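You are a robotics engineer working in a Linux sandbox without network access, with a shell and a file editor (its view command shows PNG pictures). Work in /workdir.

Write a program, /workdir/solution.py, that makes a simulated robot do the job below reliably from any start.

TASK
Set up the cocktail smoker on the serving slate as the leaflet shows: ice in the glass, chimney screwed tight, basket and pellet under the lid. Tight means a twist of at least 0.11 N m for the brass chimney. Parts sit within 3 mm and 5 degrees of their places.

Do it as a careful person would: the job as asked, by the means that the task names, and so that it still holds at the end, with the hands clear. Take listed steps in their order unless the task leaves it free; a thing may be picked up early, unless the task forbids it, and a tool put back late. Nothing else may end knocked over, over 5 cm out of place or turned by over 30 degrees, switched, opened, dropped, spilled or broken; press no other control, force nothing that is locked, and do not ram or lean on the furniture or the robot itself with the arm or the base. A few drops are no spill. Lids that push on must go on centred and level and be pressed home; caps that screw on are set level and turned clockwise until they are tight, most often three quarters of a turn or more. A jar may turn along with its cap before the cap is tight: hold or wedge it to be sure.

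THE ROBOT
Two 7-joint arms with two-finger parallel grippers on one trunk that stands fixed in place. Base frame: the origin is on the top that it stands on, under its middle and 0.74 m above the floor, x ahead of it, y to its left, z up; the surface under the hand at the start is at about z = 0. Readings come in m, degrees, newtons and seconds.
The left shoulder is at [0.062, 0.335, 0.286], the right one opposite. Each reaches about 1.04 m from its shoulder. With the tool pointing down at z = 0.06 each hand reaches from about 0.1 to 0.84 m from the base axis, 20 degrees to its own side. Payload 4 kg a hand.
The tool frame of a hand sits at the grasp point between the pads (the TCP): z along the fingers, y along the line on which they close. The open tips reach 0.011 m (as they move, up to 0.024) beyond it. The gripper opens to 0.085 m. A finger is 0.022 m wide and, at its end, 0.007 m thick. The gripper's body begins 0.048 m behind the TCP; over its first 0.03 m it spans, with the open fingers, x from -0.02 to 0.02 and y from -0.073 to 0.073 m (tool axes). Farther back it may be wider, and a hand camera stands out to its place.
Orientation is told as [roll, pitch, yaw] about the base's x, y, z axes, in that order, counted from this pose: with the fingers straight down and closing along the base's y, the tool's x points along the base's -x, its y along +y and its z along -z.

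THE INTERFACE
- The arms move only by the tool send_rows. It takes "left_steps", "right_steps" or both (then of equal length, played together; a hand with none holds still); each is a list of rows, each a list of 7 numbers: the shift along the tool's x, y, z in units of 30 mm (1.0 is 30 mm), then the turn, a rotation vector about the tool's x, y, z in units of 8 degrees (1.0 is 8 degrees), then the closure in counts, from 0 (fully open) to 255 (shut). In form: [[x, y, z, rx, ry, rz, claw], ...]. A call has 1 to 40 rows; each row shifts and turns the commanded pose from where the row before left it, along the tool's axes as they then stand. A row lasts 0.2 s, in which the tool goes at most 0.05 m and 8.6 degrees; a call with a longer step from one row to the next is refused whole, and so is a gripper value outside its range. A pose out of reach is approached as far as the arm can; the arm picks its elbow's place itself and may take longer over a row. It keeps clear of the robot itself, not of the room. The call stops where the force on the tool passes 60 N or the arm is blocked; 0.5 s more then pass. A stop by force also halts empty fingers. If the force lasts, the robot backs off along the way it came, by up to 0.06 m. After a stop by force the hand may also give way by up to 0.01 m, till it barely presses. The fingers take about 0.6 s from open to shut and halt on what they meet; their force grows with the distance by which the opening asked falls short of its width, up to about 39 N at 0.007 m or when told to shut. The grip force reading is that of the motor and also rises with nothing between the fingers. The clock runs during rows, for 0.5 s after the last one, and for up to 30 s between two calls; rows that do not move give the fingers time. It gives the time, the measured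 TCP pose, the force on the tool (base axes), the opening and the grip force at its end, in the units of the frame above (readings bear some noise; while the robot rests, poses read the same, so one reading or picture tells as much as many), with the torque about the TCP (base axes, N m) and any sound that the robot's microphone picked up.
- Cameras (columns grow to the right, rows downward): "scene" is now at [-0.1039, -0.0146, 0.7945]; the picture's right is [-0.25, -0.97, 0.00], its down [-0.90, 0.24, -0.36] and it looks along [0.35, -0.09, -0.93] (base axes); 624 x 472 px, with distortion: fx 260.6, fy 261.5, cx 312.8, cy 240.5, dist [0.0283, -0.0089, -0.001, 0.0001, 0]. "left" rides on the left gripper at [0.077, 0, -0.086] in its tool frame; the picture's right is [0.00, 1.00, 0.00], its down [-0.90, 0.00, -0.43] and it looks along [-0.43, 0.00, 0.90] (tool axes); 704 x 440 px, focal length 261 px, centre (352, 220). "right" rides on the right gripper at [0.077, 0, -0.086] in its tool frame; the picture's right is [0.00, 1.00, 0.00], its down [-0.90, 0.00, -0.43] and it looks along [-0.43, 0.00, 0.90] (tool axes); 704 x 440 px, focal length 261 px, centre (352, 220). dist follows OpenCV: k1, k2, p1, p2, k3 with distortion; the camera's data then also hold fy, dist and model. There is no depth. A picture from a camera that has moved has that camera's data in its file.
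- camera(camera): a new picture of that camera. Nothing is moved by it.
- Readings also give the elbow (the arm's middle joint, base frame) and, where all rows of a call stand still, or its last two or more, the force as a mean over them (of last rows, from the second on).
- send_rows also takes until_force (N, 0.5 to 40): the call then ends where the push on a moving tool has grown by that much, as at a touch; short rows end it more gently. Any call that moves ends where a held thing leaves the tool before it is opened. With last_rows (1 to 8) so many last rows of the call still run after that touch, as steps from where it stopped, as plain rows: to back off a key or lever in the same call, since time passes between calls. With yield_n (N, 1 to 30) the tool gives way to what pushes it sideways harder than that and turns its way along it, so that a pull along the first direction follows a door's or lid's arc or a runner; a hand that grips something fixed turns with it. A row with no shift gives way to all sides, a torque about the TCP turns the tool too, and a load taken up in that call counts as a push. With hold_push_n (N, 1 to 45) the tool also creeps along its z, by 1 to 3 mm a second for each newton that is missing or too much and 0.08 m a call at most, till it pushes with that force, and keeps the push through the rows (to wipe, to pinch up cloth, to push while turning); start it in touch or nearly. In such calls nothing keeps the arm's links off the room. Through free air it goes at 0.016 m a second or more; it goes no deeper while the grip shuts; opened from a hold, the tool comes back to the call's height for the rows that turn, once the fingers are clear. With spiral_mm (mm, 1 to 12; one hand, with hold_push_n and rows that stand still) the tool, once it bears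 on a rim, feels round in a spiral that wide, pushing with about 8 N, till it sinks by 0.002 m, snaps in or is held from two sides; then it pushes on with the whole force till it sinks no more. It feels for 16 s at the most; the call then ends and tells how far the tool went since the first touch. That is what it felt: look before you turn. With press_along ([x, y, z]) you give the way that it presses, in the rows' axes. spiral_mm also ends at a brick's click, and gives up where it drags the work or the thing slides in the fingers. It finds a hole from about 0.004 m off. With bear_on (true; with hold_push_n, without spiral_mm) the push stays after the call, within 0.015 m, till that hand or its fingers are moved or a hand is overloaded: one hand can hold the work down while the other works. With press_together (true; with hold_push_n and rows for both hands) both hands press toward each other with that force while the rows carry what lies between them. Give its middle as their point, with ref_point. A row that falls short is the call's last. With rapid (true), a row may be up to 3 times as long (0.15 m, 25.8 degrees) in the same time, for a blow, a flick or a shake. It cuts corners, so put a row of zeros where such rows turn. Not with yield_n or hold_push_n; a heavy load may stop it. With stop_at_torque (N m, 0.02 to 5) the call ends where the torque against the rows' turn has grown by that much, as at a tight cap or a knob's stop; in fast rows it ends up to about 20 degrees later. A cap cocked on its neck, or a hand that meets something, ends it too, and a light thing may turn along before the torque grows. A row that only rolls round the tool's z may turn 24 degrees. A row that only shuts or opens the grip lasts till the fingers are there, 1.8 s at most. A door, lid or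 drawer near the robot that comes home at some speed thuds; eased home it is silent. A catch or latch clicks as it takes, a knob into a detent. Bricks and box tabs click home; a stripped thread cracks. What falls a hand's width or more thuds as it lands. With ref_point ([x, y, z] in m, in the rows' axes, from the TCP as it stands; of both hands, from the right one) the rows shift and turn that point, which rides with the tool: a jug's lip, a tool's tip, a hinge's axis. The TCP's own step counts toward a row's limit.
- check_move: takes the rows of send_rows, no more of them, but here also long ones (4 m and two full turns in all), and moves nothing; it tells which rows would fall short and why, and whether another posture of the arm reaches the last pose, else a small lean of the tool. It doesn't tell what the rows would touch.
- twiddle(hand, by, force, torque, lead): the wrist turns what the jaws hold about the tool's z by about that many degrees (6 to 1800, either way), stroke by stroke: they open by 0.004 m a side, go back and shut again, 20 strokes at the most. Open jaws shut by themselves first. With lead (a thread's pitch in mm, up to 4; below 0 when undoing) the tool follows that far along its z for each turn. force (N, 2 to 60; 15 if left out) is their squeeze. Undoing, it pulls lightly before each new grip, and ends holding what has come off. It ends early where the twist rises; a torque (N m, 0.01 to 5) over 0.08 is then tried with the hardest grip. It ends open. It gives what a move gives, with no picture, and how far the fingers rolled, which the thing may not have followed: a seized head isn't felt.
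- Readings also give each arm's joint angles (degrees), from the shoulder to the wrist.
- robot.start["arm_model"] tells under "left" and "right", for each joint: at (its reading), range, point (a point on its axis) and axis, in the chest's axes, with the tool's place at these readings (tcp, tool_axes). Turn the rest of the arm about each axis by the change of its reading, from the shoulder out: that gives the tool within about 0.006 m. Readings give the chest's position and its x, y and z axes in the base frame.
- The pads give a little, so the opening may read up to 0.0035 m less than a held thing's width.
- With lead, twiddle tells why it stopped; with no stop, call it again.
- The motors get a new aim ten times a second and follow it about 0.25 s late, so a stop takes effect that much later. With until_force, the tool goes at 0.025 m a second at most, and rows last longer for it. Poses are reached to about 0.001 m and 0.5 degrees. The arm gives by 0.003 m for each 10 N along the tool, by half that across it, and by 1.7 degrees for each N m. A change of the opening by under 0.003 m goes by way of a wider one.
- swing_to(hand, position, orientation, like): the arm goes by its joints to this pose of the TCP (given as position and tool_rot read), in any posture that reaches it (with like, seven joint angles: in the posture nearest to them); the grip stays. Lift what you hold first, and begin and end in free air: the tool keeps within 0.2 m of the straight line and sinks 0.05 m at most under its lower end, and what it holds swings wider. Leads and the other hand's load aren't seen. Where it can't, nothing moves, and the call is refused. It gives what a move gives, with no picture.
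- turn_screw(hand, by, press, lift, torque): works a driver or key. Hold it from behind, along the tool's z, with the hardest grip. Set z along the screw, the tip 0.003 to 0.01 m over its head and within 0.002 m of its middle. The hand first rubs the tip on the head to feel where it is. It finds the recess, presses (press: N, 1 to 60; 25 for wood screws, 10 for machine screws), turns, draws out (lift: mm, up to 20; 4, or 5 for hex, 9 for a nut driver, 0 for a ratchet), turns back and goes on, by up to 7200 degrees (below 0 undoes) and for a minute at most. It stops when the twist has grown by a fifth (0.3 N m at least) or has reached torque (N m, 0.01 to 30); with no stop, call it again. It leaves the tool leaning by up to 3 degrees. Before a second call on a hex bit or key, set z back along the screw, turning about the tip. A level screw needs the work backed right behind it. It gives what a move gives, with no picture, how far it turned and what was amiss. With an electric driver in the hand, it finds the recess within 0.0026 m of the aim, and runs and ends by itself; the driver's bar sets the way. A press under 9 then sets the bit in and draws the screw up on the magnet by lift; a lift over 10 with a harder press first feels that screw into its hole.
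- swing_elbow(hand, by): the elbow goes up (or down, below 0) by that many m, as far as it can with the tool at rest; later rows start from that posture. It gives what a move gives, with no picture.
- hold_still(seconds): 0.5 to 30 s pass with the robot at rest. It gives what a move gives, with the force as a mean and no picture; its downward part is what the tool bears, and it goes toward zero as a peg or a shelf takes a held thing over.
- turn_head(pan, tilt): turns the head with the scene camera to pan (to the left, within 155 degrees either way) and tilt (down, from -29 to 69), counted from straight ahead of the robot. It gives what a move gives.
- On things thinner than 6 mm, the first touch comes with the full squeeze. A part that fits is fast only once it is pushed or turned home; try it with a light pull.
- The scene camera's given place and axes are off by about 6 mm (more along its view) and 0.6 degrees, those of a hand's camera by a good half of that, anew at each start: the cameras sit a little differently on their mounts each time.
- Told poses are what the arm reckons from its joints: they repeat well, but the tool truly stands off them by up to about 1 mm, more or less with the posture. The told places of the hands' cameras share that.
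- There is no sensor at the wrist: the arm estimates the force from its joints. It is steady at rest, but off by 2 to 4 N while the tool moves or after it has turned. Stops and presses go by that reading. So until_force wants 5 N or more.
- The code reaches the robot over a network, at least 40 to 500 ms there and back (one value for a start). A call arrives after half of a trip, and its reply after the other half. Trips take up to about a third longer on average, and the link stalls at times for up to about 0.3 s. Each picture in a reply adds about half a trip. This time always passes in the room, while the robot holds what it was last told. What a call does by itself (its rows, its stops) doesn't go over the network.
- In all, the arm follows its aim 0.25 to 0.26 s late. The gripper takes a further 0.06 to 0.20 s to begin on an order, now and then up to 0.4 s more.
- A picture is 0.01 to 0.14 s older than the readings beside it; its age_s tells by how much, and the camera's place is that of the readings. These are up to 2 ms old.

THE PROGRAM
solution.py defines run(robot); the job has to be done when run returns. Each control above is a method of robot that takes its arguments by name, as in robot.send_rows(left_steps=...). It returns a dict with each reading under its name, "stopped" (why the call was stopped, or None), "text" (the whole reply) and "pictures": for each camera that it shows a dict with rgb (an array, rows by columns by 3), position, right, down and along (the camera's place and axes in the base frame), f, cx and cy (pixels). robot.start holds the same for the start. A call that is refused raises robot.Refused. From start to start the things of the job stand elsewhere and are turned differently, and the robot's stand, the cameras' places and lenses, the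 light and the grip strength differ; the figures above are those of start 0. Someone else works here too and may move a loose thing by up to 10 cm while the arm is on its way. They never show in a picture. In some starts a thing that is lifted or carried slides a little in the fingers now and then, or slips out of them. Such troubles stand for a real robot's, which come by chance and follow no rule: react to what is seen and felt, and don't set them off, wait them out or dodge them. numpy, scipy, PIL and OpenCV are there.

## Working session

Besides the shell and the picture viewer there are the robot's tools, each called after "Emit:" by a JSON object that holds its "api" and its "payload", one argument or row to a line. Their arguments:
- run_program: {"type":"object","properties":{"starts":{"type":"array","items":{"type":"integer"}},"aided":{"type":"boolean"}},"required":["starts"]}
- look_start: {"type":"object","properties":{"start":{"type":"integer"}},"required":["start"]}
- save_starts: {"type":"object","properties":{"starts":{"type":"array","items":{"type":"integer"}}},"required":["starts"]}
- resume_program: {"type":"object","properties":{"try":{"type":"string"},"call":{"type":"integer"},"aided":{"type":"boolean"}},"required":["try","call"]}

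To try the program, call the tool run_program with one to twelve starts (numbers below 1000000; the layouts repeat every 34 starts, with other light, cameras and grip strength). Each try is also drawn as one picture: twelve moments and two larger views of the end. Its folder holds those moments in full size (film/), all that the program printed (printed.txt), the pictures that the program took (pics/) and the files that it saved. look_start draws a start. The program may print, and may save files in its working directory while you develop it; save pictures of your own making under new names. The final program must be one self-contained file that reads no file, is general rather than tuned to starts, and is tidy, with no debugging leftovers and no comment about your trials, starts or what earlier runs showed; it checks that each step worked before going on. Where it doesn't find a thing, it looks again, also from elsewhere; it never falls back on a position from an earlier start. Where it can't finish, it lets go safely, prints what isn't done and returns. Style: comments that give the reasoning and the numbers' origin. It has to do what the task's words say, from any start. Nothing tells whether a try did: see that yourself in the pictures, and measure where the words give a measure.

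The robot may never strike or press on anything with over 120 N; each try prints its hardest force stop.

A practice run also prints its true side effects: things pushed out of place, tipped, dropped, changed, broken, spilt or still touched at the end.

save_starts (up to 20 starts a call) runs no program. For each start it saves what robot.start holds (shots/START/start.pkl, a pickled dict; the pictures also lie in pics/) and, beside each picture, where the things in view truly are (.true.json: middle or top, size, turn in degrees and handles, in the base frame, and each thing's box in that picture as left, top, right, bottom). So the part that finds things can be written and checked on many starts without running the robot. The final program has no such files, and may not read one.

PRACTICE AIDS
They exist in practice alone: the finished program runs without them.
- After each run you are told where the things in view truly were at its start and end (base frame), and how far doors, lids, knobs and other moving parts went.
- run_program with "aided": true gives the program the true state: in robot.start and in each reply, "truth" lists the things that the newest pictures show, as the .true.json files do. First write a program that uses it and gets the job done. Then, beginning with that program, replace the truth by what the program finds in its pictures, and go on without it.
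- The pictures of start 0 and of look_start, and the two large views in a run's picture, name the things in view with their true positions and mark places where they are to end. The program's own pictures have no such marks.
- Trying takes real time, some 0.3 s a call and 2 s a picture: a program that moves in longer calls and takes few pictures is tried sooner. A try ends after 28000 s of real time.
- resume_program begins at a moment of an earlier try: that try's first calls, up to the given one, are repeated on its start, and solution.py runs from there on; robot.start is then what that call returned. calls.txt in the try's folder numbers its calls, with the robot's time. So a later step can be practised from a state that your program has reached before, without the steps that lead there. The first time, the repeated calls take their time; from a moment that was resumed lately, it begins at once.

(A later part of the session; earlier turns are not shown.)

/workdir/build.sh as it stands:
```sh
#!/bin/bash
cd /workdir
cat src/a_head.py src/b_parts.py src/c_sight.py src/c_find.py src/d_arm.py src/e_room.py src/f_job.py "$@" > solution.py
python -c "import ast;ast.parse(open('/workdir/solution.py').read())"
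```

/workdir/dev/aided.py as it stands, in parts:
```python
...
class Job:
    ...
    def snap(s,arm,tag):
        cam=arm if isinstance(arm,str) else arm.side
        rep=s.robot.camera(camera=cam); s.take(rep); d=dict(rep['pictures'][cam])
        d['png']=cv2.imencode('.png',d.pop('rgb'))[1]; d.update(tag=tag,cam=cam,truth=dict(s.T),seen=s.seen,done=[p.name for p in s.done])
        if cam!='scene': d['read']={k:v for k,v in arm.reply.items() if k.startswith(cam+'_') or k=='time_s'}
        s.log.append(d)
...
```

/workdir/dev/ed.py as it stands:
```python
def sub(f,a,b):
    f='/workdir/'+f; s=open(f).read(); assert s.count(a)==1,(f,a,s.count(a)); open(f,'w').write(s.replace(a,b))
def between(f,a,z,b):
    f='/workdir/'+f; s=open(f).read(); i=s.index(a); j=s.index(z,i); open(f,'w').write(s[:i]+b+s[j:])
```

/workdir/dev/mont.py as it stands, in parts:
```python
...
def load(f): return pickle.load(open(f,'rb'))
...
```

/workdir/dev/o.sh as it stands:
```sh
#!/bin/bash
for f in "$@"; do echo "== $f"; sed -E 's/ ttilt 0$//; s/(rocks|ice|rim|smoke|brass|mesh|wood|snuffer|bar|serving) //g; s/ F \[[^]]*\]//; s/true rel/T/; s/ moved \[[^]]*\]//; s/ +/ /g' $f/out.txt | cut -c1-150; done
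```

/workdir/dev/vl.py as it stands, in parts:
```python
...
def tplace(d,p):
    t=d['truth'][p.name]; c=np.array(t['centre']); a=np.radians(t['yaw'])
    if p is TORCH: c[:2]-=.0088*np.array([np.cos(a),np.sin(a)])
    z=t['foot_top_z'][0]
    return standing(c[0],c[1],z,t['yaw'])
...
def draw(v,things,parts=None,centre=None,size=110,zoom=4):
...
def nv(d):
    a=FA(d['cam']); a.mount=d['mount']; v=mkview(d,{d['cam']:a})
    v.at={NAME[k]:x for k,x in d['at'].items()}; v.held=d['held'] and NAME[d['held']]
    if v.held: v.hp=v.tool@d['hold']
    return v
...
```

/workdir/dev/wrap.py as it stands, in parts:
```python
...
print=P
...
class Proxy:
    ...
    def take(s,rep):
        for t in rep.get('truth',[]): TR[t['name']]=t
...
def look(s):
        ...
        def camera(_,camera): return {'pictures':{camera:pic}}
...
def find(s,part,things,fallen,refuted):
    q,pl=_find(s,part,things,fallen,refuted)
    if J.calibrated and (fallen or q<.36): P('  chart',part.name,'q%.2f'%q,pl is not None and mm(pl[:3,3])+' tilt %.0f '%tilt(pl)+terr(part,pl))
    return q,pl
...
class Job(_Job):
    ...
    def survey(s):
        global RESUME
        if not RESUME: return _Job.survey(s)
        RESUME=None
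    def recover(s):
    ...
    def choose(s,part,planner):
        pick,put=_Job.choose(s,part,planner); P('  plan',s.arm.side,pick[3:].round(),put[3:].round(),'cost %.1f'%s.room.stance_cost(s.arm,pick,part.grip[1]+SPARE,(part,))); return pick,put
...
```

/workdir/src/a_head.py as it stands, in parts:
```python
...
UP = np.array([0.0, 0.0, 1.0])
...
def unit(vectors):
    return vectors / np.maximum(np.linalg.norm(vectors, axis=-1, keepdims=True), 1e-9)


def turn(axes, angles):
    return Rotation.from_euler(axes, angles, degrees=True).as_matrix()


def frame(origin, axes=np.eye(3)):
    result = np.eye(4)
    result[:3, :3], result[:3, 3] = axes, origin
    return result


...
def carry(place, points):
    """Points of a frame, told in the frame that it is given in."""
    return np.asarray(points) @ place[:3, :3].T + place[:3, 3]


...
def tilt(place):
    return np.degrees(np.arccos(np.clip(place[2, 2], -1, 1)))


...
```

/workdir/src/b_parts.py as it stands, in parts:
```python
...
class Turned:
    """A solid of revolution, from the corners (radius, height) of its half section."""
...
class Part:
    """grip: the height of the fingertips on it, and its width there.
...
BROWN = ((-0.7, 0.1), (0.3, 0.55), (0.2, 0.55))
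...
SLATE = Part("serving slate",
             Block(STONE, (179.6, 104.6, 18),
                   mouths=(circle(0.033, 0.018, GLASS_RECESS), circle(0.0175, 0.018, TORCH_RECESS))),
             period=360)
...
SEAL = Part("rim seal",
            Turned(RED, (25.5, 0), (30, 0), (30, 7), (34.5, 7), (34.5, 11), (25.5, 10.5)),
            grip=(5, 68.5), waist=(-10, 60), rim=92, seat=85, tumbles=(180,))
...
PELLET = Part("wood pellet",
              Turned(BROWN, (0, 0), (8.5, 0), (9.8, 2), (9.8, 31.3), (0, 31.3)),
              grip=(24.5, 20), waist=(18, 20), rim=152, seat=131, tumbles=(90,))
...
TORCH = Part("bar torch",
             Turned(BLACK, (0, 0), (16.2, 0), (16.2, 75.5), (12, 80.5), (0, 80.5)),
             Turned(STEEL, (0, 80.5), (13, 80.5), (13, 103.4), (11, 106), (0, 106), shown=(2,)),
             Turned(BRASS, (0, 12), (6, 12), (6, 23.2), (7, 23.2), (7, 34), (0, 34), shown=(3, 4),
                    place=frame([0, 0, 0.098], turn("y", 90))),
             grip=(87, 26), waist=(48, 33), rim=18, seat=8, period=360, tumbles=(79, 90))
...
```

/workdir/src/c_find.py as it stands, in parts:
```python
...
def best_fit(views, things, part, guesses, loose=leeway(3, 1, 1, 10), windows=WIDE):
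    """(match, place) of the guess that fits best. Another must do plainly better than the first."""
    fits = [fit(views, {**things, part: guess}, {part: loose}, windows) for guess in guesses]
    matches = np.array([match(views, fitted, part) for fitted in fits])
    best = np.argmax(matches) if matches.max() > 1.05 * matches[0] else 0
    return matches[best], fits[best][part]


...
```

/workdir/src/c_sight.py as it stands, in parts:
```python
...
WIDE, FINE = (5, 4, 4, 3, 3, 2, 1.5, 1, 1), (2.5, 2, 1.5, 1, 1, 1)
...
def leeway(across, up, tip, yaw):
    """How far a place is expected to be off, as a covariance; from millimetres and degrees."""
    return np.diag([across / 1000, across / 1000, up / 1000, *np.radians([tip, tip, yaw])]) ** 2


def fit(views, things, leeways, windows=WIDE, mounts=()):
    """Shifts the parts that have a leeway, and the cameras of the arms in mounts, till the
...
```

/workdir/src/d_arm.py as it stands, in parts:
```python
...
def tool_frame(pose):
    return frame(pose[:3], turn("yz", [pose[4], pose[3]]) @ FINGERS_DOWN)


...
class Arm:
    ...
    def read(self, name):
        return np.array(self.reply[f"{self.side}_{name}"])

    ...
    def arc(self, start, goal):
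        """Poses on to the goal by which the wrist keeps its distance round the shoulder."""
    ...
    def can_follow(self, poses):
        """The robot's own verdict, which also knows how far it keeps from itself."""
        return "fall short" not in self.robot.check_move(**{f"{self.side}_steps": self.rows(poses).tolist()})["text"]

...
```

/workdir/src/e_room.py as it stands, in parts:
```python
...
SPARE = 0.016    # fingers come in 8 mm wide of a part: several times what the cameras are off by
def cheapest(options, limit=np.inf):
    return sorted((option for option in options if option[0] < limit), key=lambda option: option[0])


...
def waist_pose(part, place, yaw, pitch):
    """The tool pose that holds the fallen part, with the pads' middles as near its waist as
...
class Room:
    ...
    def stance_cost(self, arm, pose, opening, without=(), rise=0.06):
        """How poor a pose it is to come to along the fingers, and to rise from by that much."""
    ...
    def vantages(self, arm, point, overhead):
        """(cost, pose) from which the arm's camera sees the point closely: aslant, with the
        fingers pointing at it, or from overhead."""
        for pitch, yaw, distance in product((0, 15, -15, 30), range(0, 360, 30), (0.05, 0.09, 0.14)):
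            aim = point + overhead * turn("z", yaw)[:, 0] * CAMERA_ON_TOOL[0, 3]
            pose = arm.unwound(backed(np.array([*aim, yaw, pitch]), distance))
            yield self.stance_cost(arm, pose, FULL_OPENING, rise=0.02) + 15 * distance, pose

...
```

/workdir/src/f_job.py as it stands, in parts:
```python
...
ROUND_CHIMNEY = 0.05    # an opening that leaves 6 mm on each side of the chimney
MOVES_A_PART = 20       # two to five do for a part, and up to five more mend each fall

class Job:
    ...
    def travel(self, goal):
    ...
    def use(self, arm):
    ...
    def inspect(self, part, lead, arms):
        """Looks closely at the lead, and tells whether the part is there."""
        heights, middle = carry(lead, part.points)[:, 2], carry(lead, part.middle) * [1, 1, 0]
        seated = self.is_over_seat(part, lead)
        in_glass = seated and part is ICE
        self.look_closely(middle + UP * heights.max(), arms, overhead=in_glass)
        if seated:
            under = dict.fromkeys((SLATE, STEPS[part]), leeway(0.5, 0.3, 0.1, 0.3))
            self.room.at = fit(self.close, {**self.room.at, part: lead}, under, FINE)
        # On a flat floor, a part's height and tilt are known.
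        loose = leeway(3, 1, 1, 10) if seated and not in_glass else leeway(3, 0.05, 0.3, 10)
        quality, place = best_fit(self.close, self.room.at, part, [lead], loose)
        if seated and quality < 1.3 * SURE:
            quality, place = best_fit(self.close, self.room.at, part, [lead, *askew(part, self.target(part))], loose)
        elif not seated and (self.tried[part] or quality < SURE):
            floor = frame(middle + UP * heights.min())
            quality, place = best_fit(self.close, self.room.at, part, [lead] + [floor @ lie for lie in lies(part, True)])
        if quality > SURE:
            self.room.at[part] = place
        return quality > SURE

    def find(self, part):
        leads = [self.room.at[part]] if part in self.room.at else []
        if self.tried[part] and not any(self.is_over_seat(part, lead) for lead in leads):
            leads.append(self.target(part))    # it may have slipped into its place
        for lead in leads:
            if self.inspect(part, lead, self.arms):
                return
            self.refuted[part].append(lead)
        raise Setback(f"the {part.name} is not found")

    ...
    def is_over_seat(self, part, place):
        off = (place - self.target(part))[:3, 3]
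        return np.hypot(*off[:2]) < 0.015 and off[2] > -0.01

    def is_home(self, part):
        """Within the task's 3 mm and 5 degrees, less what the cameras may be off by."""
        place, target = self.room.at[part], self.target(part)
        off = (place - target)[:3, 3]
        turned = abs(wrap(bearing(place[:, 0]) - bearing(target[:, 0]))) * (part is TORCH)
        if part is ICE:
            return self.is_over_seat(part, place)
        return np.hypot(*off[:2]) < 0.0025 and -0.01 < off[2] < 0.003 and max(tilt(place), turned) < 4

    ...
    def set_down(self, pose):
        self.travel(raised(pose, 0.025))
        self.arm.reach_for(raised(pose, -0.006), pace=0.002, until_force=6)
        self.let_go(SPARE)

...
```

View /workdir/dev/v.png

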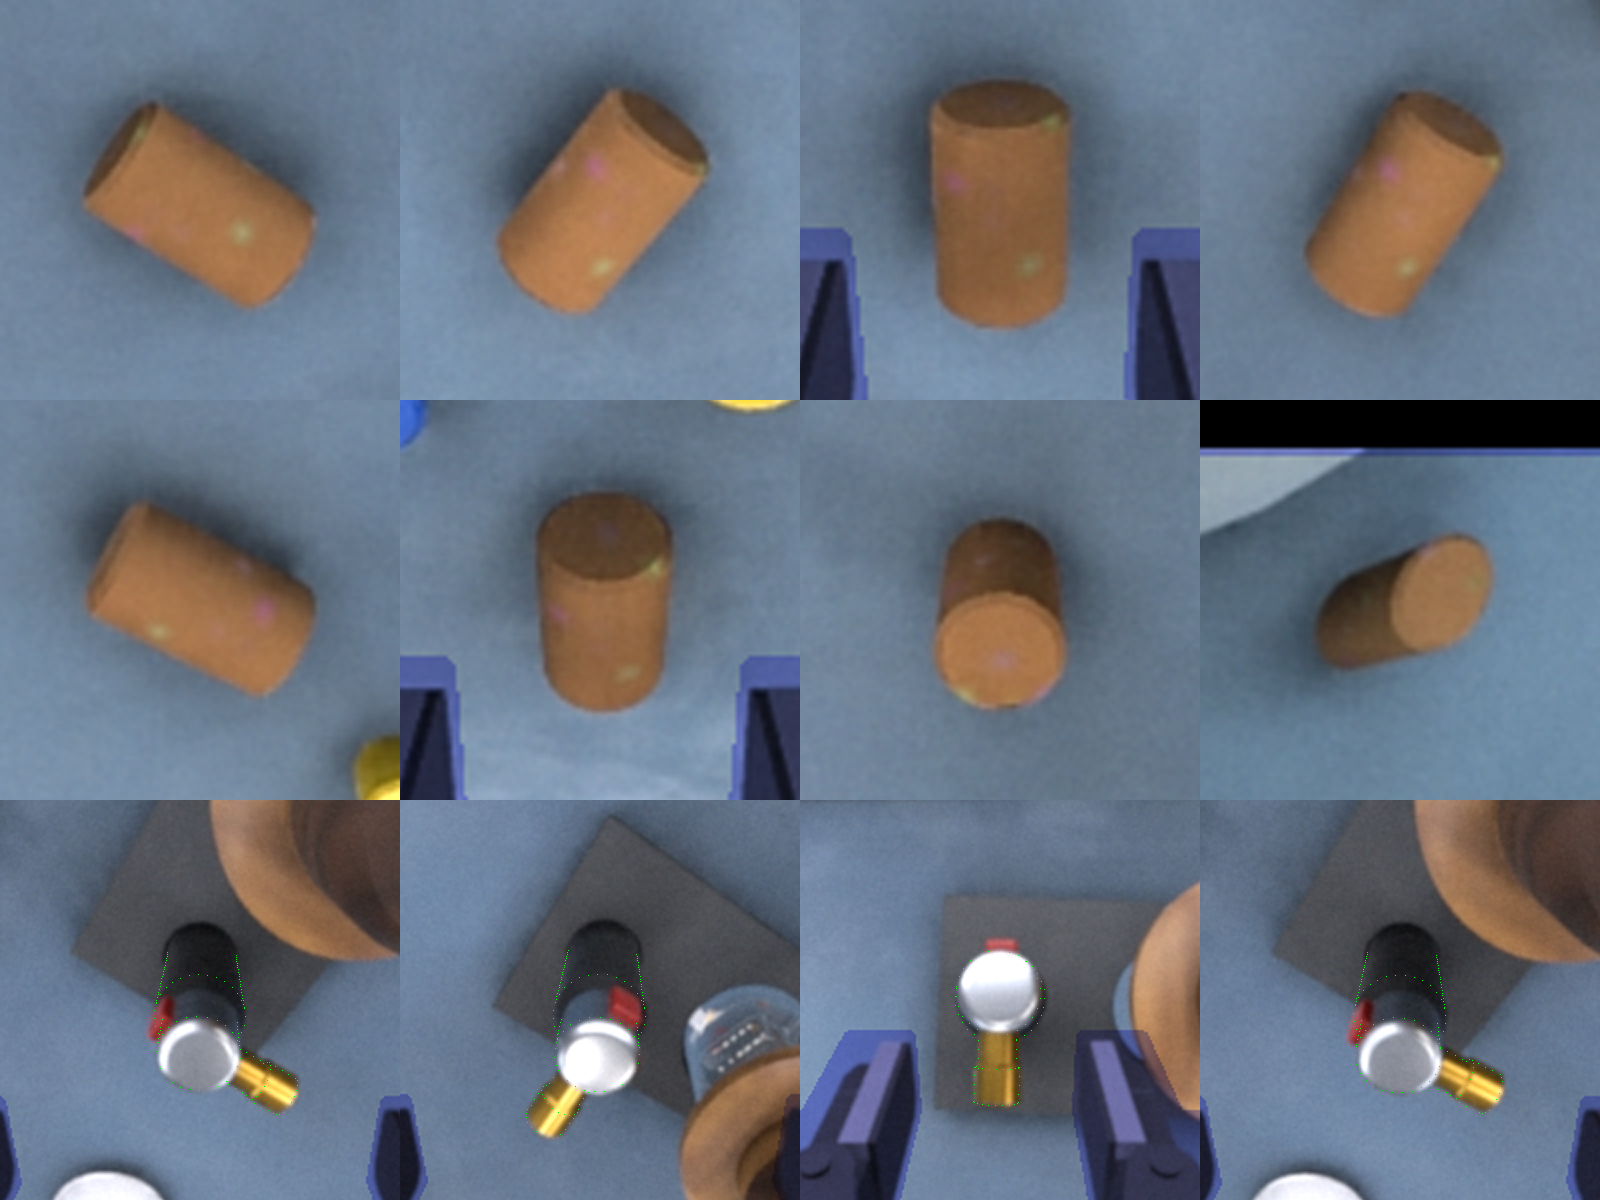

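```bash
cd /workdir && export OMP_NUM_THREADS=1 && cat > dev/t2.py <<'E'
exec(open('/workdir/dev/vl.py').read())
import pickle
PE=[];TO=[]
for f in sorted(glob.glob('runs/*/log.pkl')):
    if int(f[5:8])<26: continue
    L=pickle.load(open(f,'rb'))
    for i,d in enumerate(L[:-1]):
        if d['tag'].startswith('look_closely') and L[i+1]['tag'].startswith('look_closely') and d['part']==L[i+1]['part'] and not(i+2<len(L) and L[i+2]['tag'].startswith('look_closely') and L[i+2]['part']==d['part']):
            if d['part']=='wood pellet' and d['truth']['wood pellet']['centre'][2]<.05: PE.append((f[5:19],i,L[i:i+3]))
            if d['part']=='bar torch' and abs(d['truth']['bar torch']['centre'][2]-.062)<.002: TO.append((f[5:19],i,L[i:i+2]))
pickle.dump((PE,TO),open('dev/pt.pkl','wb'))
print(len(PE),len(TO),[(a,i,D[1]['truth']['wood pellet']['tilt']) for a,i,D in PE if D[1]['truth']['wood pellet']['tilt']])
E
python dev/t2.py; cat > dev/t3.py <<'E'
exec(open('/workdir/dev/vl.py').read())
import pickle
PE,TO=pickle.load(open('dev/pt.pkl','rb'))
for tip in (1,.3):
  R=[]
  for a,i,D in TO:
    V=[nv(d) for d in D]; at=V[1].at
    if TORCH not in at: continue
    at=fit(V,at,{SLATE:leeway(.5,.3,.1,.3)},FINE)
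    q,pl=best_fit(V,at,TORCH,[at[TORCH]],leeway(3,1,tip,10))
    t=tplace(D[1],TORCH); se=(at[SLATE]-tplace(D[1],SLATE))[:2,3]
    R.append([q,tilt(pl),*[1000*np.linalg.norm((carry(pl,UP*h)-carry(t,UP*h))[:2]-se) for h in(0,.053,.1)]])
  R=np.array(R); print(tip,len(R)); print(np.percentile(R,[0,10,50,90,100],axis=0))
E
python dev/t3.py
```

```text
37 38 [('038_start3410/', 80, 90), ('038_start3410/', 84, 90), ('038_start3410/', 88, 180)]
1 38
[[0.34 0.2  0.17 0.11 0.15]
 [0.41 0.36 0.45 0.38 0.42]
 [0.47 0.8  1.19 0.69 0.87]
 [0.53 1.52 2.01 1.38 1.45]
 [0.58 1.82 3.23 1.8  1.99]]
0.3 38
[[0.33 0.06 0.3  0.26 0.17]
 [0.42 0.12 0.36 0.38 0.32]
 [0.47 0.25 0.68 0.7  0.73]
 [0.54 0.39 1.29 1.23 1.23]
 [0.6  0.49 1.53 1.47 1.48]]
```

```bash
cd /workdir && export OMP_NUM_THREADS=1 && cat dev/topple.py dev/par.py; cat > dev/t4.py <<'E'
exec(open('/workdir/dev/vl.py').read())
import pickle
PE,TO=pickle.load(open('dev/pt.pkl','rb'))
for r,c,cz,h in((9.8,8.5,2,31.3),(10,8.8,1.2,32),(9.9,8.8,1.2,31.6),(9.9,8.8,2,31.6)):
  P=Part("wood pellet",Turned(BROWN,(0,0),(c,0),(r,cz),(r,h),(0,h)))
  out=[]
  for a,i,D in PE:
    V=[nv(d) for d in D[:2]]; t=D[1]['truth']['wood pellet']
    if i==80: V=V[1:]+[nv(D[2])]
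    pl=D[2]['at']['wood pellet']; fl=pl@frame(UP*P.height,turn('y',180))
    q=[best_fit(V,{},P,[g],leeway(3,1,1,10))[0] for g in(pl,fl)]
    out.append((t['tilt'],q[0],q[0]/q[1]))
  o=np.array(out); print(r,c,cz,h,'upright q',o[o[:,0]==0,1].mean().round(2),np.percentile(o[o[:,0]==0,2],[0,10,50,90,100]),o[o[:,0]>0].round(2).tolist())
E
python dev/t4.py
```

```text
def _run(robot):
    job=Job(robot); job.recover(); job.survey()
    def tip(part):
        # lay over by 90 degrees with the righting machinery
        room=job.room; place=room.at[part]; w=part.waist[1]
        def planner(arm):
            yards=cheapest(room.yards(arm,part))[:9:3]
            up=tilt(place)<30
            for yaw in bearing(place[:,2])+np.arange(0,360,30 if up else 180):
                for p0,p1 in ((-38,64),(64,-38)) if len(part.tumbles)==1 and part.tumbles[0]==180 else ((-30,60),(60,-30)):
                    if not up and (p1-p0)*lean(place,yaw)<0: continue
                    pick=waist_pose(part,place,yaw,p0)
                    if part is TOP: pick=raised(pick,.022)
                    c=room.stance_cost(arm,pick,w+SPARE,(part,))
                    for m,x,y,yw in yards:
                        put=np.array([x,y,0,yw,p1]); put[2]=-carry(tool_frame(put)@np.linalg.inv(tool_frame(pick))@place,part.points)[:,2].min()
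                        yield c+m,pick,put
        pick,put=job.choose(part,planner); job.take(part,pick,part.grip[1] if part is SEAL else w); job.set_down(put)
    for part,n in PARTS:
        job.part=part.name
        try:
            for k in range(n): job.find(part); tip(part)
            job.recover(); job.survey(); P('TIPPED',part.name,TR[part.name]['tilt'])
        except Setback as e: P('tip failed',e); job.recover(); job.survey()
        for k in range(5):
            try:
                job.find(part)
                if tilt(job.room.at[part])<30: break
                job.stand_up(part)
            except Setback as e: P('setback',e); job.recover(); job.survey()
        P('END',part.name,TR[part.name]['tilt'],'#%d'%robot.n)
PARTS=((TORCH,1),(GLASS,1),(LID,1))
9.8 8.5 2 31.3 upright q 0.7 [1.07 1.1  1.2  1.28 1.33] [[90.0, 0.71, 1.07], [90.0, 0.62, 1.05], [180.0, 0.65, 1.14]]
10 8.8 1.2 32 upright q 0.55 [0.94 0.98 1.09 1.17 1.27] [[90.0, 0.56, 0.91], [90.0, 0.51, 0.98], [180.0, 0.51, 1.08]]
9.9 8.8 1.2 31.6 upright q 0.61 [0.97 0.99 1.12 1.18 1.38] [[90.0, 0.64, 0.95], [90.0, 0.6, 1.06], [180.0, 0.58, 1.13]]
9.9 8.8 2 31.6 upright q 0.65 [1.03 1.06 1.17 1.25 1.38] [[90.0, 0.63, 0.99], [90.0, 0.57, 1.02], [180.0, 0.61, 1.14]]
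```

```bash
cd /workdir && export OMP_NUM_THREADS=1 && cat > dev/pel.py <<'E'

def _run(robot):
    job=Job(robot); job.recover(); job.survey(); part=PELLET; job.part=part.name
    job.find(part)
    room=job.room; place=room.at[part]; w=part.waist[1]
    def planner(arm):
        yards=cheapest(room.yards(arm,part))[:9:3]
        for yaw in np.arange(0,360,30):
            for p0,p1 in ((-30,60),(60,-30)):
                pick=waist_pose(part,place,yaw,p0)
                c=room.stance_cost(arm,pick,w+SPARE,(part,))
                for m,x,y,yw in yards:
                    put=np.array([x,y,0,yw,p1]); put[2]=-carry(tool_frame(put)@np.linalg.inv(tool_frame(pick))@place,part.points)[:,2].min()
                    yield c+m,pick,put
    pick,put=job.choose(part,planner); job.take(part,pick,w); job.set_down(put)
    job.recover()
    point=carry(room.at[part],part.middle)+UP*.01
    for arm in sorted(job.arms,key=lambda a:a.parked):
        opts=cheapest(room.vantages(arm,point,False),6)
        if not opts: continue
        job.use(arm); best={}
        for c,p in opts: best.setdefault(round(p[3]),p)
        for y in sorted(best):
            try:
                if arm.can_follow(arm.arc(arm.pose,best[y])): job.travel(best[y]); shoot(arm)
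            except Setback as e: P(e); job.recover()
def shoot(arm): arm.look()
E
./build.sh dev/wrap.py dev/pel.py
```

```text
(no output)
```

Emit:
{"api": "run_program", "payload": {
  "starts": [0,1,2,3,5,6],
  "aided": true
}}

```text
start 0: the program ran to its end; ended at 321 s after 162 calls; force stops 0; side effects: none; picture: runs/039_start0/film.png
truly, at the start (base frame, m): serving slate middle [0.304, -0.097, 0.009], turned -96.0 degrees; rocks glass middle [0.145, 0.086, 0.042], turned -87.0 degrees; ice block middle [0.412, 0.135, 0.018], turned 158.0 degrees; rim seal middle [0.168, -0.161, 0.006], turned 35.0 degrees; smoke top middle [0.425, 0.045, 0.018], turned -90.0 degrees; mesh basket middle [0.219, 0.07, 0.012], turned -167.0 degrees; wood pellet middle [0.258, -0.293, 0.016], turned -129.0 degrees; snuffer lid middle [0.434, -0.062, 0.035], turned -76.0 degrees; bar torch middle [0.409, -0.317, 0.054], turned -111.0 degrees; brass chimney middle [0.425, -0.186, 0.014], turned 18.0 degrees; smoker leaflet middle [0.579, -0.075, 0.133], turned -90.0 degrees; ice dish middle [0.33, 0.105, 0.005], turned -90.0 degrees; thumb nut middle [0.34, 0.215, 0.01], turned -90.0 degrees; button plate middle [0.425, 0.28, 0.014], turned -90.0 degrees; plate rest middle [0.425, 0.28, 0.006], turned -90.0 degrees; thumb nut middle [0.285, 0.215, 0.01], turned -90.0 degrees
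truly, at the end (base frame, m): serving slate middle [0.304, -0.097, 0.009], turned -96.0 degrees; rocks glass middle [0.145, 0.086, 0.042], turned -87.0 degrees; ice block middle [0.412, 0.135, 0.018], turned 158.0 degrees; rim seal middle [0.168, -0.161, 0.006], turned 35.0 degrees; smoke top middle [0.425, 0.045, 0.018], turned -90.0 degrees; mesh basket middle [0.219, 0.07, 0.012], turned -167.0 degrees; wood pellet middle [0.3, -0.406, 0.01], turned 0.0 degrees; snuffer lid middle [0.434, -0.062, 0.035], turned -76.0 degrees; bar torch middle [0.409, -0.317, 0.054], turned -111.0 degrees; brass chimney middle [0.425, -0.186, 0.014], turned 18.0 degrees; smoker leaflet middle [0.579, -0.075, 0.133], turned -90.0 degrees
cpu 33 pics 36

start 1: the program ran to its end; ended at 324 s after 169 calls; force stops 0; side effects: none; picture: runs/039_start1/film.png
truly, at the start (base frame, m): serving slate middle [0.281, -0.063, 0.009], turned -69.0 degrees; rocks glass middle [0.217, 0.096, 0.042], turned 174.0 degrees; ice block middle [0.093, 0.057, 0.018], turned 172.0 degrees; rim seal middle [0.126, -0.024, 0.006], turned 99.0 degrees; smoke top middle [0.425, 0.045, 0.018], turned -90.0 degrees; mesh basket middle [0.188, -0.296, 0.012], turned 158.0 degrees; wood pellet middle [0.33, -0.236, 0.016], turned 71.0 degrees; snuffer lid middle [0.421, -0.15, 0.035], turned 125.0 degrees; bar torch middle [0.311, -0.317, 0.054], turned 145.0 degrees; brass chimney middle [0.147, -0.126, 0.014], turned 110.0 degrees; smoker leaflet middle [0.579, -0.075, 0.133], turned -90.0 degrees; ice dish middle [0.33, 0.105, 0.005], turned -90.0 degrees; button plate middle [0.425, 0.28, 0.014], turned -90.0 degrees; thumb nut middle [0.34, 0.215, 0.01], turned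 -90.0 degrees; plate rest middle [0.425, 0.28, 0.006], turned -90.0 degrees; thumb nut middle [0.285, 0.215, 0.01], turned -90.0 degrees
truly, at the end (base frame, m): serving slate middle [0.281, -0.063, 0.009], turned -69.0 degrees; rocks glass middle [0.217, 0.096, 0.042], turned 174.0 degrees; ice block middle [0.093, 0.057, 0.018], turned 172.0 degrees; rim seal middle [0.126, -0.024, 0.006], turned 99.0 degrees; smoke top middle [0.425, 0.045, 0.018], turned -90.0 degrees; mesh basket middle [0.188, -0.296, 0.012], turned 158.0 degrees; wood pellet middle [0.418, -0.35, 0.01], turned 0.0 degrees; snuffer lid middle [0.421, -0.15, 0.035], turned 125.0 degrees; bar torch middle [0.311, -0.317, 0.054], turned 145.0 degrees; brass chimney middle [0.147, -0.126, 0.014], turned 110.0 degrees; smoker leaflet middle [0.579, -0.075, 0.133], turned -90.0 degrees; ice dish middle [0.33, 0.105, 0.005], turned -90.0 degrees
cpu 34 pics 37

start 2: the program ran to its end; ended at 311 s after 149 calls; force stops 0; side effects: none; picture: runs/039_start2/film.png
truly, at the start (base frame, m): serving slate middle [0.352, -0.153, 0.009], turned -83.0 degrees; rocks glass middle [0.257, 0.14, 0.042], turned -81.0 degrees; ice block middle [0.221, 0.014, 0.018], turned 107.0 degrees; rim seal middle [0.182, -0.332, 0.006], turned -10.0 degrees; smoke top middle [0.158, -0.131, 0.018], turned 77.0 degrees; mesh basket middle [0.163, -0.006, 0.012], turned -69.0 degrees; wood pellet middle [0.465, -0.04, 0.016], turned -160.0 degrees; snuffer lid middle [0.472, -0.186, 0.035], turned 20.0 degrees; bar torch middle [0.387, -0.299, 0.054], turned 143.0 degrees; brass chimney middle [0.351, -0.406, 0.014], turned 131.0 degrees; smoker leaflet middle [0.629, -0.125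, 0.133], turned -90.0 degrees; ice dish middle [0.38, 0.055, 0.005], turned -90.0 degrees; thumb nut middle [0.39, 0.165, 0.01], turned -90.0 degrees; button plate middle [0.475, 0.23, 0.014], turned -90.0 degrees; plate rest middle [0.475, 0.23, 0.006], turned -90.0 degrees; thumb nut middle [0.335, 0.165, 0.01], turned -90.0 degrees
truly, at the end (base frame, m): serving slate middle [0.352, -0.153, 0.009], turned -83.0 degrees; rocks glass middle [0.257, 0.14, 0.042], turned -81.0 degrees; ice block middle [0.221, 0.014, 0.018], turned 107.0 degrees; rim seal middle [0.182, -0.332, 0.006], turned -10.0 degrees; smoke top middle [0.158, -0.131, 0.018], turned 77.0 degrees; mesh basket middle [0.163, -0.006, 0.012], turned -69.0 degrees; wood pellet middle [0.479, -0.406, 0.01], turned -180.0 degrees; snuffer lid middle [0.472, -0.186, 0.035], turned 20.0 degrees; bar torch middle [0.387, -0.299, 0.054], turned 143.0 degrees; brass chimney middle [0.351, -0.406, 0.014], turned 131.0 degrees; smoker leaflet middle [0.629, -0.125, 0.133], turned -90.0 degrees
cpu 35 pics 33

start 3: the program ran to its end; ended at 329 s after 187 calls; force stops 0; side effects: none; picture: runs/039_start3/film.png
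truly, at the start (base frame, m): serving slate middle [0.285, -0.151, 0.009], turned -77.0 degrees; rocks glass middle [0.231, 0.035, 0.042], turned -88.0 degrees; ice block middle [0.038, -0.125, 0.018], turned 24.0 degrees; rim seal middle [0.144, -0.163, 0.006], turned 79.0 degrees; smoke top middle [0.425, -0.055, 0.018], turned -90.0 degrees; mesh basket middle [0.41, -0.223, 0.012], turned -77.0 degrees; wood pellet middle [0.182, -0.231, 0.016], turned -178.0 degrees; snuffer lid middle [0.282, -0.351, 0.035], turned 48.0 degrees; bar torch middle [0.372, -0.307, 0.054], turned 119.0 degrees; brass chimney middle [0.175, -0.369, 0.014], turned -1.0 degrees; smoker leaflet middle [0.579, -0.175, 0.133], turned -90.0 degrees; ice dish middle [0.33, 0.005, 0.005], turned -90.0 degrees; thumb nut middle [0.34, 0.115, 0.01], turned -90.0 degrees; button plate middle [0.425, 0.18, 0.014], turned -90.0 degrees; plate rest middle [0.425, 0.18, 0.006], turned -90.0 degrees; thumb nut middle [0.285, 0.115, 0.01], turned -90.0 degrees
truly, at the end (base frame, m): serving slate middle [0.285, -0.151, 0.009], turned -77.0 degrees; rocks glass middle [0.231, 0.035, 0.042], turned -88.0 degrees; ice block middle [0.038, -0.125, 0.018], turned 24.0 degrees; rim seal middle [0.144, -0.163, 0.006], turned 79.0 degrees; smoke top middle [0.425, -0.055, 0.018], turned -90.0 degrees; mesh basket middle [0.41, -0.223, 0.012], turned -77.0 degrees; wood pellet middle [0.134, 0.179, 0.01], turned 90.0 degrees; snuffer lid middle [0.282, -0.351, 0.035], turned 48.0 degrees; bar torch middle [0.372, -0.307, 0.054], turned 119.0 degrees; brass chimney middle [0.175, -0.369, 0.014], turned -1.0 degrees; blue button middle [0.215, 0.199, 0.007], turned -90.0 degrees; yellow button middle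 [0.223, 0.153, 0.007], turned -90.0 degrees; brown button middle [0.223, 0.245, 0.007], turned -90.0 degrees; purple button middle [0.215, 0.291, 0.007], turned -90.0 degrees; thumb nut middle [0.285, 0.115, 0.01], turned -90.0 degrees; red button middle [0.223, 0.337, 0.007], turned -90.0 degrees
cpu 35 pics 41

start 5: the program ran to its end; ended at 286 s after 159 calls; force stops 0; side effects: none; picture: runs/039_start5/film.png
truly, at the start (base frame, m): serving slate middle [0.275, -0.145, 0.009], turned 83.0 degrees; rocks glass middle [0.118, 0.064, 0.042], turned -109.0 degrees; ice block middle [0.417, 0.083, 0.018], turned -62.0 degrees; rim seal middle [0.032, -0.217, 0.006], turned -30.0 degrees; smoke top middle [0.425, -0.005, 0.018], turned -90.0 degrees; mesh basket middle [0.377, -0.119, 0.012], turned 79.0 degrees; wood pellet middle [0.407, -0.201, 0.016], turned 8.0 degrees; snuffer lid middle [0.161, -0.113, 0.035], turned 91.0 degrees; bar torch middle [0.37, -0.419, 0.054], turned -136.0 degrees; brass chimney middle [0.145, -0.204, 0.014], turned 0.0 degrees; smoker leaflet middle [0.579, -0.125, 0.133], turned -90.0 degrees; ice dish middle [0.33, 0.055, 0.005], turned -90.0 degrees; button plate middle [0.425, 0.23, 0.014], turned -90.0 degrees; plate rest middle [0.425, 0.23, 0.006], turned -90.0 degrees; thumb nut middle [0.34, 0.165, 0.01], turned -90.0 degrees; thumb nut middle [0.285, 0.165, 0.01], turned -90.0 degrees
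truly, at the end (base frame, m): serving slate middle [0.275, -0.145, 0.009], turned 83.0 degrees; rocks glass middle [0.118, 0.064, 0.042], turned -109.0 degrees; ice block middle [0.417, 0.083, 0.018], turned -62.0 degrees; rim seal middle [0.032, -0.217, 0.006], turned -30.0 degrees; smoke top middle [0.425, -0.005, 0.018], turned -90.0 degrees; mesh basket middle [0.377, -0.119, 0.012], turned 79.0 degrees; wood pellet middle [0.472, -0.41, 0.01], turned 29.0 degrees; snuffer lid middle [0.161, -0.113, 0.035], turned 91.0 degrees; bar torch middle [0.37, -0.419, 0.054], turned -136.0 degrees; brass chimney middle [0.145, -0.204, 0.014], turned 0.0 degrees; smoker leaflet middle [0.579, -0.125, 0.133], turned -90.0 degrees
cpu 35 pics 33

start 6: the program ran to its end; ended at 288 s after 171 calls; force stops 0; side effects: none; picture: runs/039_start6/film.png
truly, at the start (base frame, m): serving slate middle [0.349, -0.109, 0.009], turned 2.0 degrees; rocks glass middle [0.23, 0.12, 0.042], turned -12.0 degrees; ice block middle [0.21, -0.168, 0.018], turned 44.0 degrees; rim seal middle [0.189, 0.018, 0.006], turned -80.0 degrees; smoke top middle [0.425, 0.045, 0.018], turned -90.0 degrees; mesh basket middle [0.145, -0.299, 0.012], turned -86.0 degrees; wood pellet middle [0.319, -0.342, 0.016], turned -124.0 degrees; snuffer lid middle [0.089, -0.109, 0.035], turned -165.0 degrees; bar torch middle [0.304, -0.21, 0.054], turned 42.0 degrees; brass chimney middle [0.12, -0.228, 0.014], turned -44.0 degrees; smoker leaflet middle [0.579, -0.075, 0.133], turned -90.0 degrees; ice dish middle [0.33, 0.105, 0.005], turned -90.0 degrees; thumb nut middle [0.34, 0.215, 0.01], turned -90.0 degrees; thumb nut middle [0.285, 0.215, 0.01], turned -90.0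 degrees; button plate middle [0.425, 0.28, 0.014], turned -90.0 degrees; plate rest middle [0.425, 0.28, 0.006], turned -90.0 degrees
truly, at the end (base frame, m): serving slate middle [0.349, -0.109, 0.009], turned 2.0 degrees; rocks glass middle [0.23, 0.12, 0.042], turned -12.0 degrees; ice block middle [0.21, -0.168, 0.018], turned 44.0 degrees; rim seal middle [0.189, 0.018, 0.006], turned -80.0 degrees; smoke top middle [0.425, 0.045, 0.018], turned -90.0 degrees; mesh basket middle [0.145, -0.299, 0.012], turned -86.0 degrees; wood pellet middle [0.427, -0.285, 0.01], turned -2.0 degrees; snuffer lid middle [0.089, -0.109, 0.035], turned -165.0 degrees; bar torch middle [0.304, -0.21, 0.054], turned 42.0 degrees; brass chimney middle [0.12, -0.228, 0.014], turned -44.0 degrees; smoker leaflet middle [0.579, -0.075, 0.133], turned -90.0 degrees; ice dish middle [0.33, 0.105, 0.005], turned -90.0 degrees
cpu 35 pics 39
```

```bash
cd /workdir && export OMP_NUM_THREADS=1 && cat > dev/t5.py <<'E'
exec(open('/workdir/dev/vl.py').read())
import pickle
DS=[]
for f in sorted(glob.glob('runs/039*/log.pkl')):
    L=[d for d in pickle.load(open(f,'rb')) if d['tag'].startswith('shoot')]
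    DS.append([nv(d) for d in L])
def place_of(v):
    pl=v.at[PELLET].copy(); pl[:3,3]+=np.array(v.d['truth']['wood pellet']['centre'])-carry(pl,UP*.016); return pl
def az(v):
    pl=place_of(v); e=unit(v.camera[:3,3]-carry(pl,UP*.016)); return np.degrees(np.arcsin(e@pl[:3,2]))
if __name__=='__main__':
 for r,c,cz,h,shown in((9.8,8.5,2,31.3,None),(9.8,8.5,1.3,31.3,(1,3)),(9.8,8.5,1.3,31.6,(1,3)),(9.8,8.5,1.3,31.6,None),(9.9,8.7,1.2,31.8,(1,3))):
  P=Part("wood pellet",Turned(BROWN,(0,0),(c,0),(r,cz),(r,h),(0,h),shown=shown))
  out=[]
  for V in DS:
    for a,b in zip(V,V[3:]):
        if a.arm.side!=b.arm.side: continue
        pl=place_of(a); fl=pl@frame(UP*P.height,turn('y',180))
        q=[best_fit([a,b],{},P,[g],leeway(3,1,1,10))[0] for g in(pl,fl)]
        out.append((q[0],q[0]/q[1],az(a),az(b)))
  o=np.array(out); print(r,c,cz,h,shown,len(o),o[:,0].mean().round(2),np.percentile(o[:,1],[0,10,50,90,100]),(o[:,1]>1).mean())
 print(o[:12].round(2).tolist())
 ims=[draw(v,{PELLET:best_fit([v],{},PELLET,[place_of(v)])[1]} if k%2 else {},centre=carry(place_of(v),UP*.016),size=80,zoom=4) for V in DS[:4] for k,v in enumerate(V[:10:2])]
 cv2.imwrite('dev/v.png',np.vstack([np.hstack(ims[i:i+5]) for i in range(0,20,5)]))
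E
python dev/t5.py
```

```text
9.8 8.5 2 31.3 None 69 0.6 [0.85 0.93 1.03 1.09 1.18] 0.6521739130434783
9.8 8.5 1.3 31.3 (1, 3) 69 0.67 [0.84 0.94 1.02 1.1  1.15] 0.6086956521739131
9.8 8.5 1.3 31.6 (1, 3) 69 0.65 [0.86 0.95 1.01 1.08 1.15] 0.6086956521739131
9.8 8.5 1.3 31.6 None 69 0.62 [0.88 0.91 1.01 1.12 1.19] 0.5652173913043478
9.9 8.7 1.2 31.8 (1, 3) 69 0.6 [0.86 0.94 1.02 1.12 1.21] 0.6376811594202898
[[0.61, 0.94, 0.07, 21.43], [0.62, 1.03, 10.36, 18.48], [0.62, 1.02, 18.14, 10.79], [0.65, 1.04, 21.43, 0.33], [0.57, 0.94, 18.48, -10.06], [0.63, 1.05, 10.79, -17.93], [0.7, 1.16, 0.33, -20.98], [0.6, 1.04, -10.06, -18.15], [0.58, 1.11, -18.08, 11.13], [0.72, 1.07, -0.12, 5.86], [0.68, 1.12, 13.09, -40.24], [0.62, 0.91, 11.74, 22.74]]
```

View /workdir/dev/v.png

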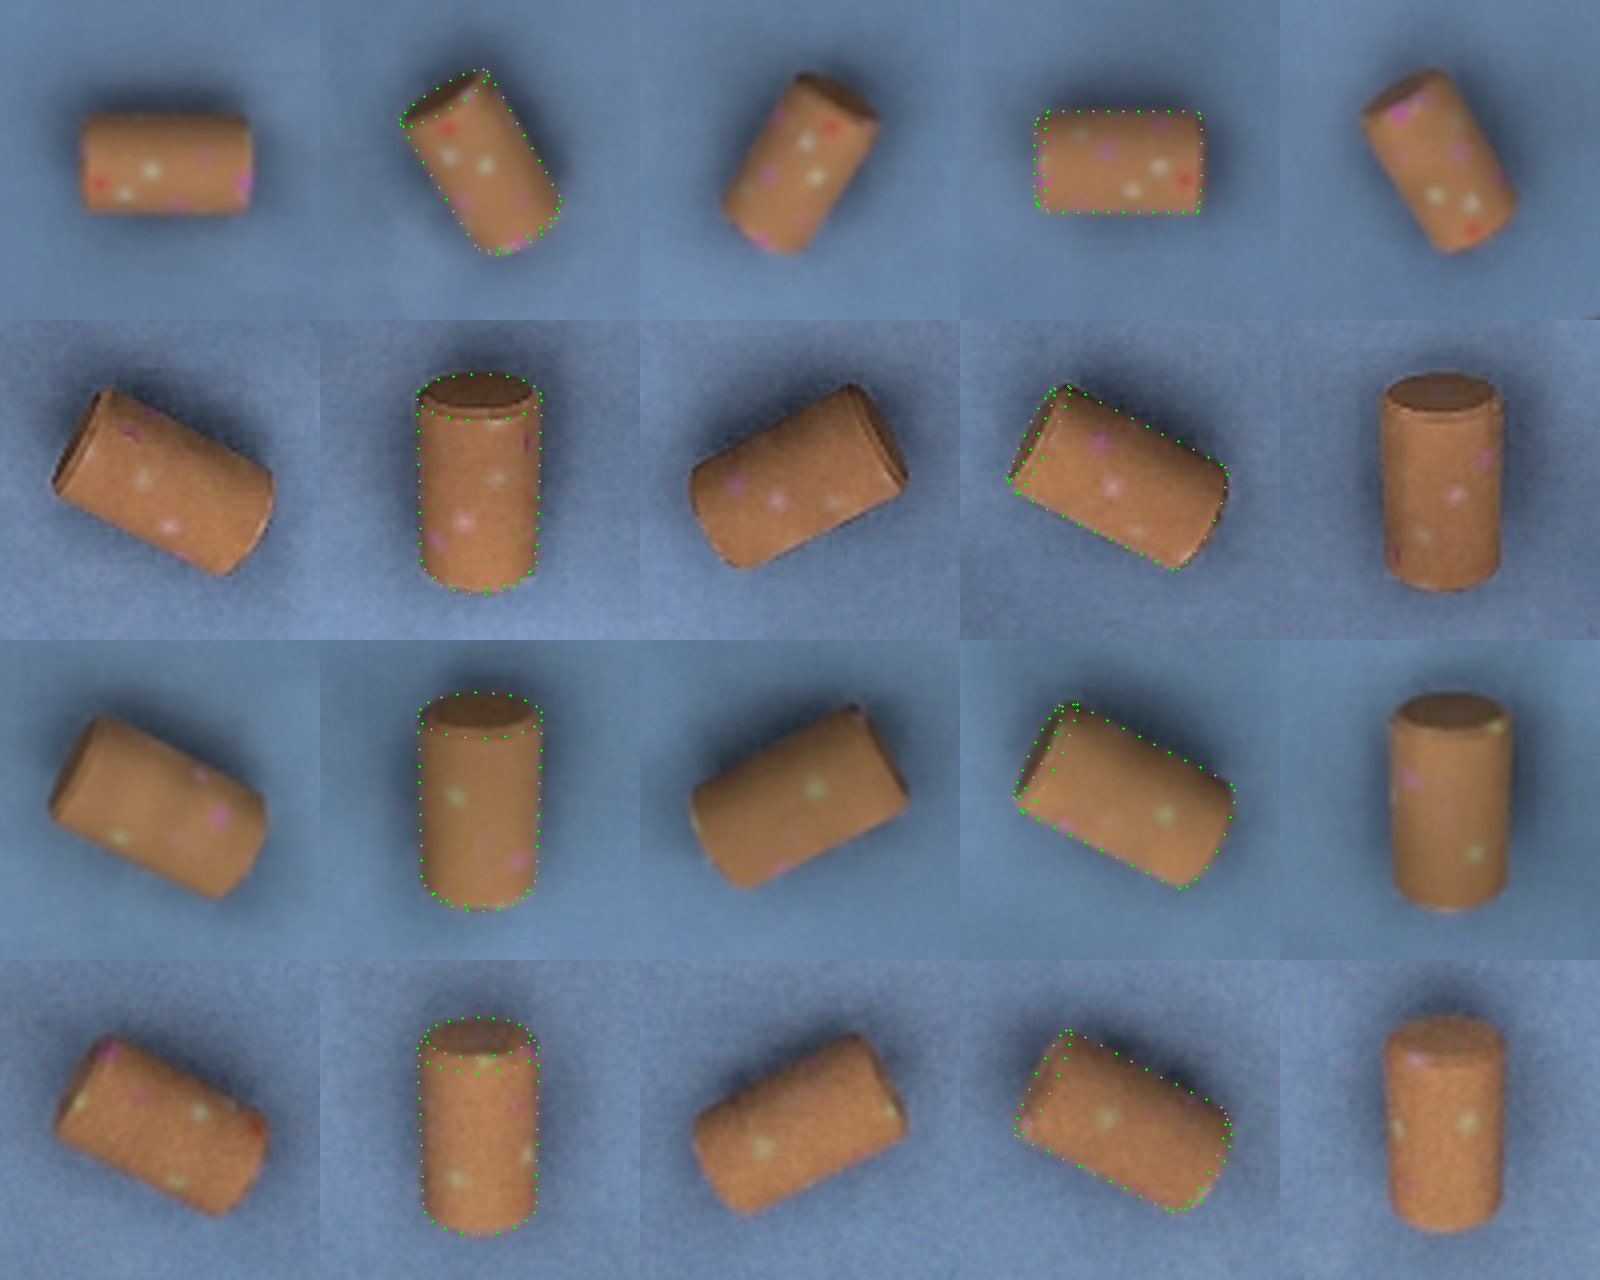

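```bash
cd /workdir/dev && python - <<'E'
from ed import *
f='src/f_job.py'
sub(f,'''        off = (place - target)[:3, 3]
        turned''','''        off = carry(place, part.middle) - carry(target, part.middle)
        turned''')
sub(f,'loose = leeway(3, 1, 1, 10) if seated','loose = leeway(3, 1, 0.5, 10) if seated')
sub(f,'''        if self.tried[part] and not any(self.is_over_seat(part, lead) for lead in leads):
''','''        if not leads or self.tried[part] and not self.is_over_seat(part, leads[0]):
''')
E
cd /workdir; sed -n 150,170p runs/037_start3431/calls.txt | tr '\n' ';'; python -c "
import pickle;S=pickle.load(open('runs/038_start3431/snap.pkl','rb'));print([(k,d['part'],d['arm']) for k,d in S.items()][:9])"; echo "RESUME=('038_start3431',150)" > dev/res.py; ./build.sh dev/wrap.py dev/res.py; sed -i 's/^MOVES_A_PART = 20/MOVES_A_PART = 5/' solution.py
```

```text
150 324.1 s send_rows;151 324.5 s camera;152 325.1 s check_move;153 325.5 s check_move;154 330.3 s send_rows;155 330.5 s camera;156 330.9 s check_move;157 331.4 s check_move;158 337.1 s send_rows;159 337.3 s camera;160 338.5 s send_rows;161 340.3 s send_rows;162 340.6 s check_move;163 343.2 s send_rows;164 347.9 s swing_to;165 348.8 s send_rows;166 351.1 s send_rows;167 351.4 s camera;168 354.5 s send_rows;169 354.8 s camera;170 357.9 s send_rows;[(53, 'rocks glass', 0), (87, 'rocks glass', 0), (95, 'ice block', 0), (126, 'ice block', 0), (142, 'ice block', 0), (150, 'rim seal', 0), (184, 'rim seal', 1), (195, 'smoke top', 1), (229, 'smoke top', 1)]
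```

Emit:
{"api": "resume_program", "payload": {
  "try": "037_start3431",
  "call": 165,
  "aided": true
}}

```text
start 3431: the program ran to its end; ended at 744 s after 174 calls; force stops 0; side effects: none; picture: runs/040_start3431/film.png
truly, at the start (base frame, m): serving slate middle [0.362, -0.131, 0.009], turned 86.0 degrees; rocks glass middle [0.206, 0.178, 0.042], turned 162.0 degrees; ice block middle [0.231, 0.023, 0.018], turned 155.0 degrees; rim seal middle [0.102, -0.073, 0.006], turned 134.0 degrees; smoke top middle [0.425, 0.045, 0.018], turned -90.0 degrees; mesh basket middle [0.234, -0.333, 0.012], turned -79.0 degrees; wood pellet middle [0.191, -0.216, 0.016], turned -168.0 degrees; snuffer lid middle [0.335, -0.315, 0.035], turned 34.0 degrees; bar torch middle [0.082, -0.185, 0.054], turned 48.0 degrees; brass chimney middle [0.249, -0.08, 0.014], turned 151.0 degrees; smoker leaflet middle [0.579, -0.075, 0.133], turned -90.0 degrees; ice dish middle [0.33, 0.105, 0.005], turned -90.0 degrees; button plate middle [0.425, 0.28, 0.014], turned -90.0 degrees; plate rest middle [0.425, 0.28, 0.006], turned -90.0 degrees; thumb nut middle [0.34, 0.215, 0.01], turned -90.0 degrees; thumb nut middle [0.285, 0.215, 0.01], turned -90.0 degrees
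truly, at the end (base frame, m): serving slate middle [0.362, -0.131, 0.009], turned 86.0 degrees; rocks glass middle [0.361, -0.158, 0.05], turned 105.0 degrees; ice block middle [0.36, -0.159, 0.04], turned 87.0 degrees; rim seal middle [0.049, 0.005, 0.006], turned 138.0 degrees; smoke top middle [0.425, 0.045, 0.018], turned -90.0 degrees; mesh basket middle [0.234, -0.333, 0.012], turned -79.0 degrees; wood pellet middle [0.191, -0.216, 0.016], turned -168.0 degrees; snuffer lid middle [0.335, -0.315, 0.035], turned 34.0 degrees; bar torch middle [0.082, -0.185, 0.054], turned 48.0 degrees; brass chimney middle [0.249, -0.08, 0.014], turned 151.0 degrees; valve holder middle [0.32, 0.645, 0.009], turned -90.0 degrees
rim seal: the rim seal is not where it was; looking again
rim seal: neither hand can get at the rim seal; looking again
rim seal: neither hand can get at the rim seal; looking again
rim seal: neither hand can get at the rim seal; looking again
rim seal: neither hand can get at the rim seal; looking again
Not done: rim seal, smoke top, brass chimney, mesh basket, wood pellet
cpu 64 pics 47
```

```bash
cd /workdir; export OMP_NUM_THREADS=1; dev/o.sh runs/040_start3431 | head -24; cat > dev/t6.py <<'E'
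exec(open('/workdir/dev/vl.py').read())
import pickle
L=pickle.load(open('runs/040_start3431/log.pkl','rb')); ims=[]
for d in [d for d in L if d['tag'].startswith('look_c')][1:5]:
    v=nv(d); ims.append(draw(v,{SEAL:tplace(d,SEAL)},zoom=1))
cv2.imwrite('dev/v.png',np.vstack([np.hstack(ims[:2]),np.hstack(ims[2:])]))
E
python dev/t6.py
```

```text
== runs/040_start3431
 
 seen glass r v0 1 q0.70 [361.5 -159.3 8.8] tilt 0.2 err[0.5 -1.3 0.8]
DONE glass off [1.3 0.3 0.8] T[1.0 0.9] z0.0 axis [1.3 0.3] [1.0 0.9] t 360.8 #8
seal: the seal is not where it was; looking again
 chart seal q0.41 [49.4 4.6 0.0] tilt 0 err[0.4 -0.4 0.0]
 seen seal l v12 1 q0.35 [49.5 4.8 0.0] tilt 0.2 err[0.5 -0.2 0.0]
seal: neither hand can get at the seal; looking again
 chart seal q0.40 [49.7 4.8 0.0] tilt 0 err[0.7 -0.2 0.0]
 seen seal r v23 1 q0.36 [50.2 4.5 0.0] tilt 0.2 err[1.2 -0.5 0.0]
seal: neither hand can get at the seal; looking again
 chart seal q0.41 [49.5 4.7 0.0] tilt 0 err[0.5 -0.3 0.0]
 seen seal l v34 1 q0.35 [49.3 4.7 0.0] tilt 0.2 err[0.3 -0.3 0.0]
seal: neither hand can get at the seal; looking again
 chart seal q0.40 [49.3 4.6 0.1] tilt 0 err[0.3 -0.4 0.1]
 seen seal r v45 1 q0.37 [50.1 4.4 0.1] tilt 0.2 err[1.1 -0.6 0.1]
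seal: neither hand can get at the seal; looking again
Not done: seal, top, chimney, basket, pellet, lid, torch
cpu 64 pics 47
```

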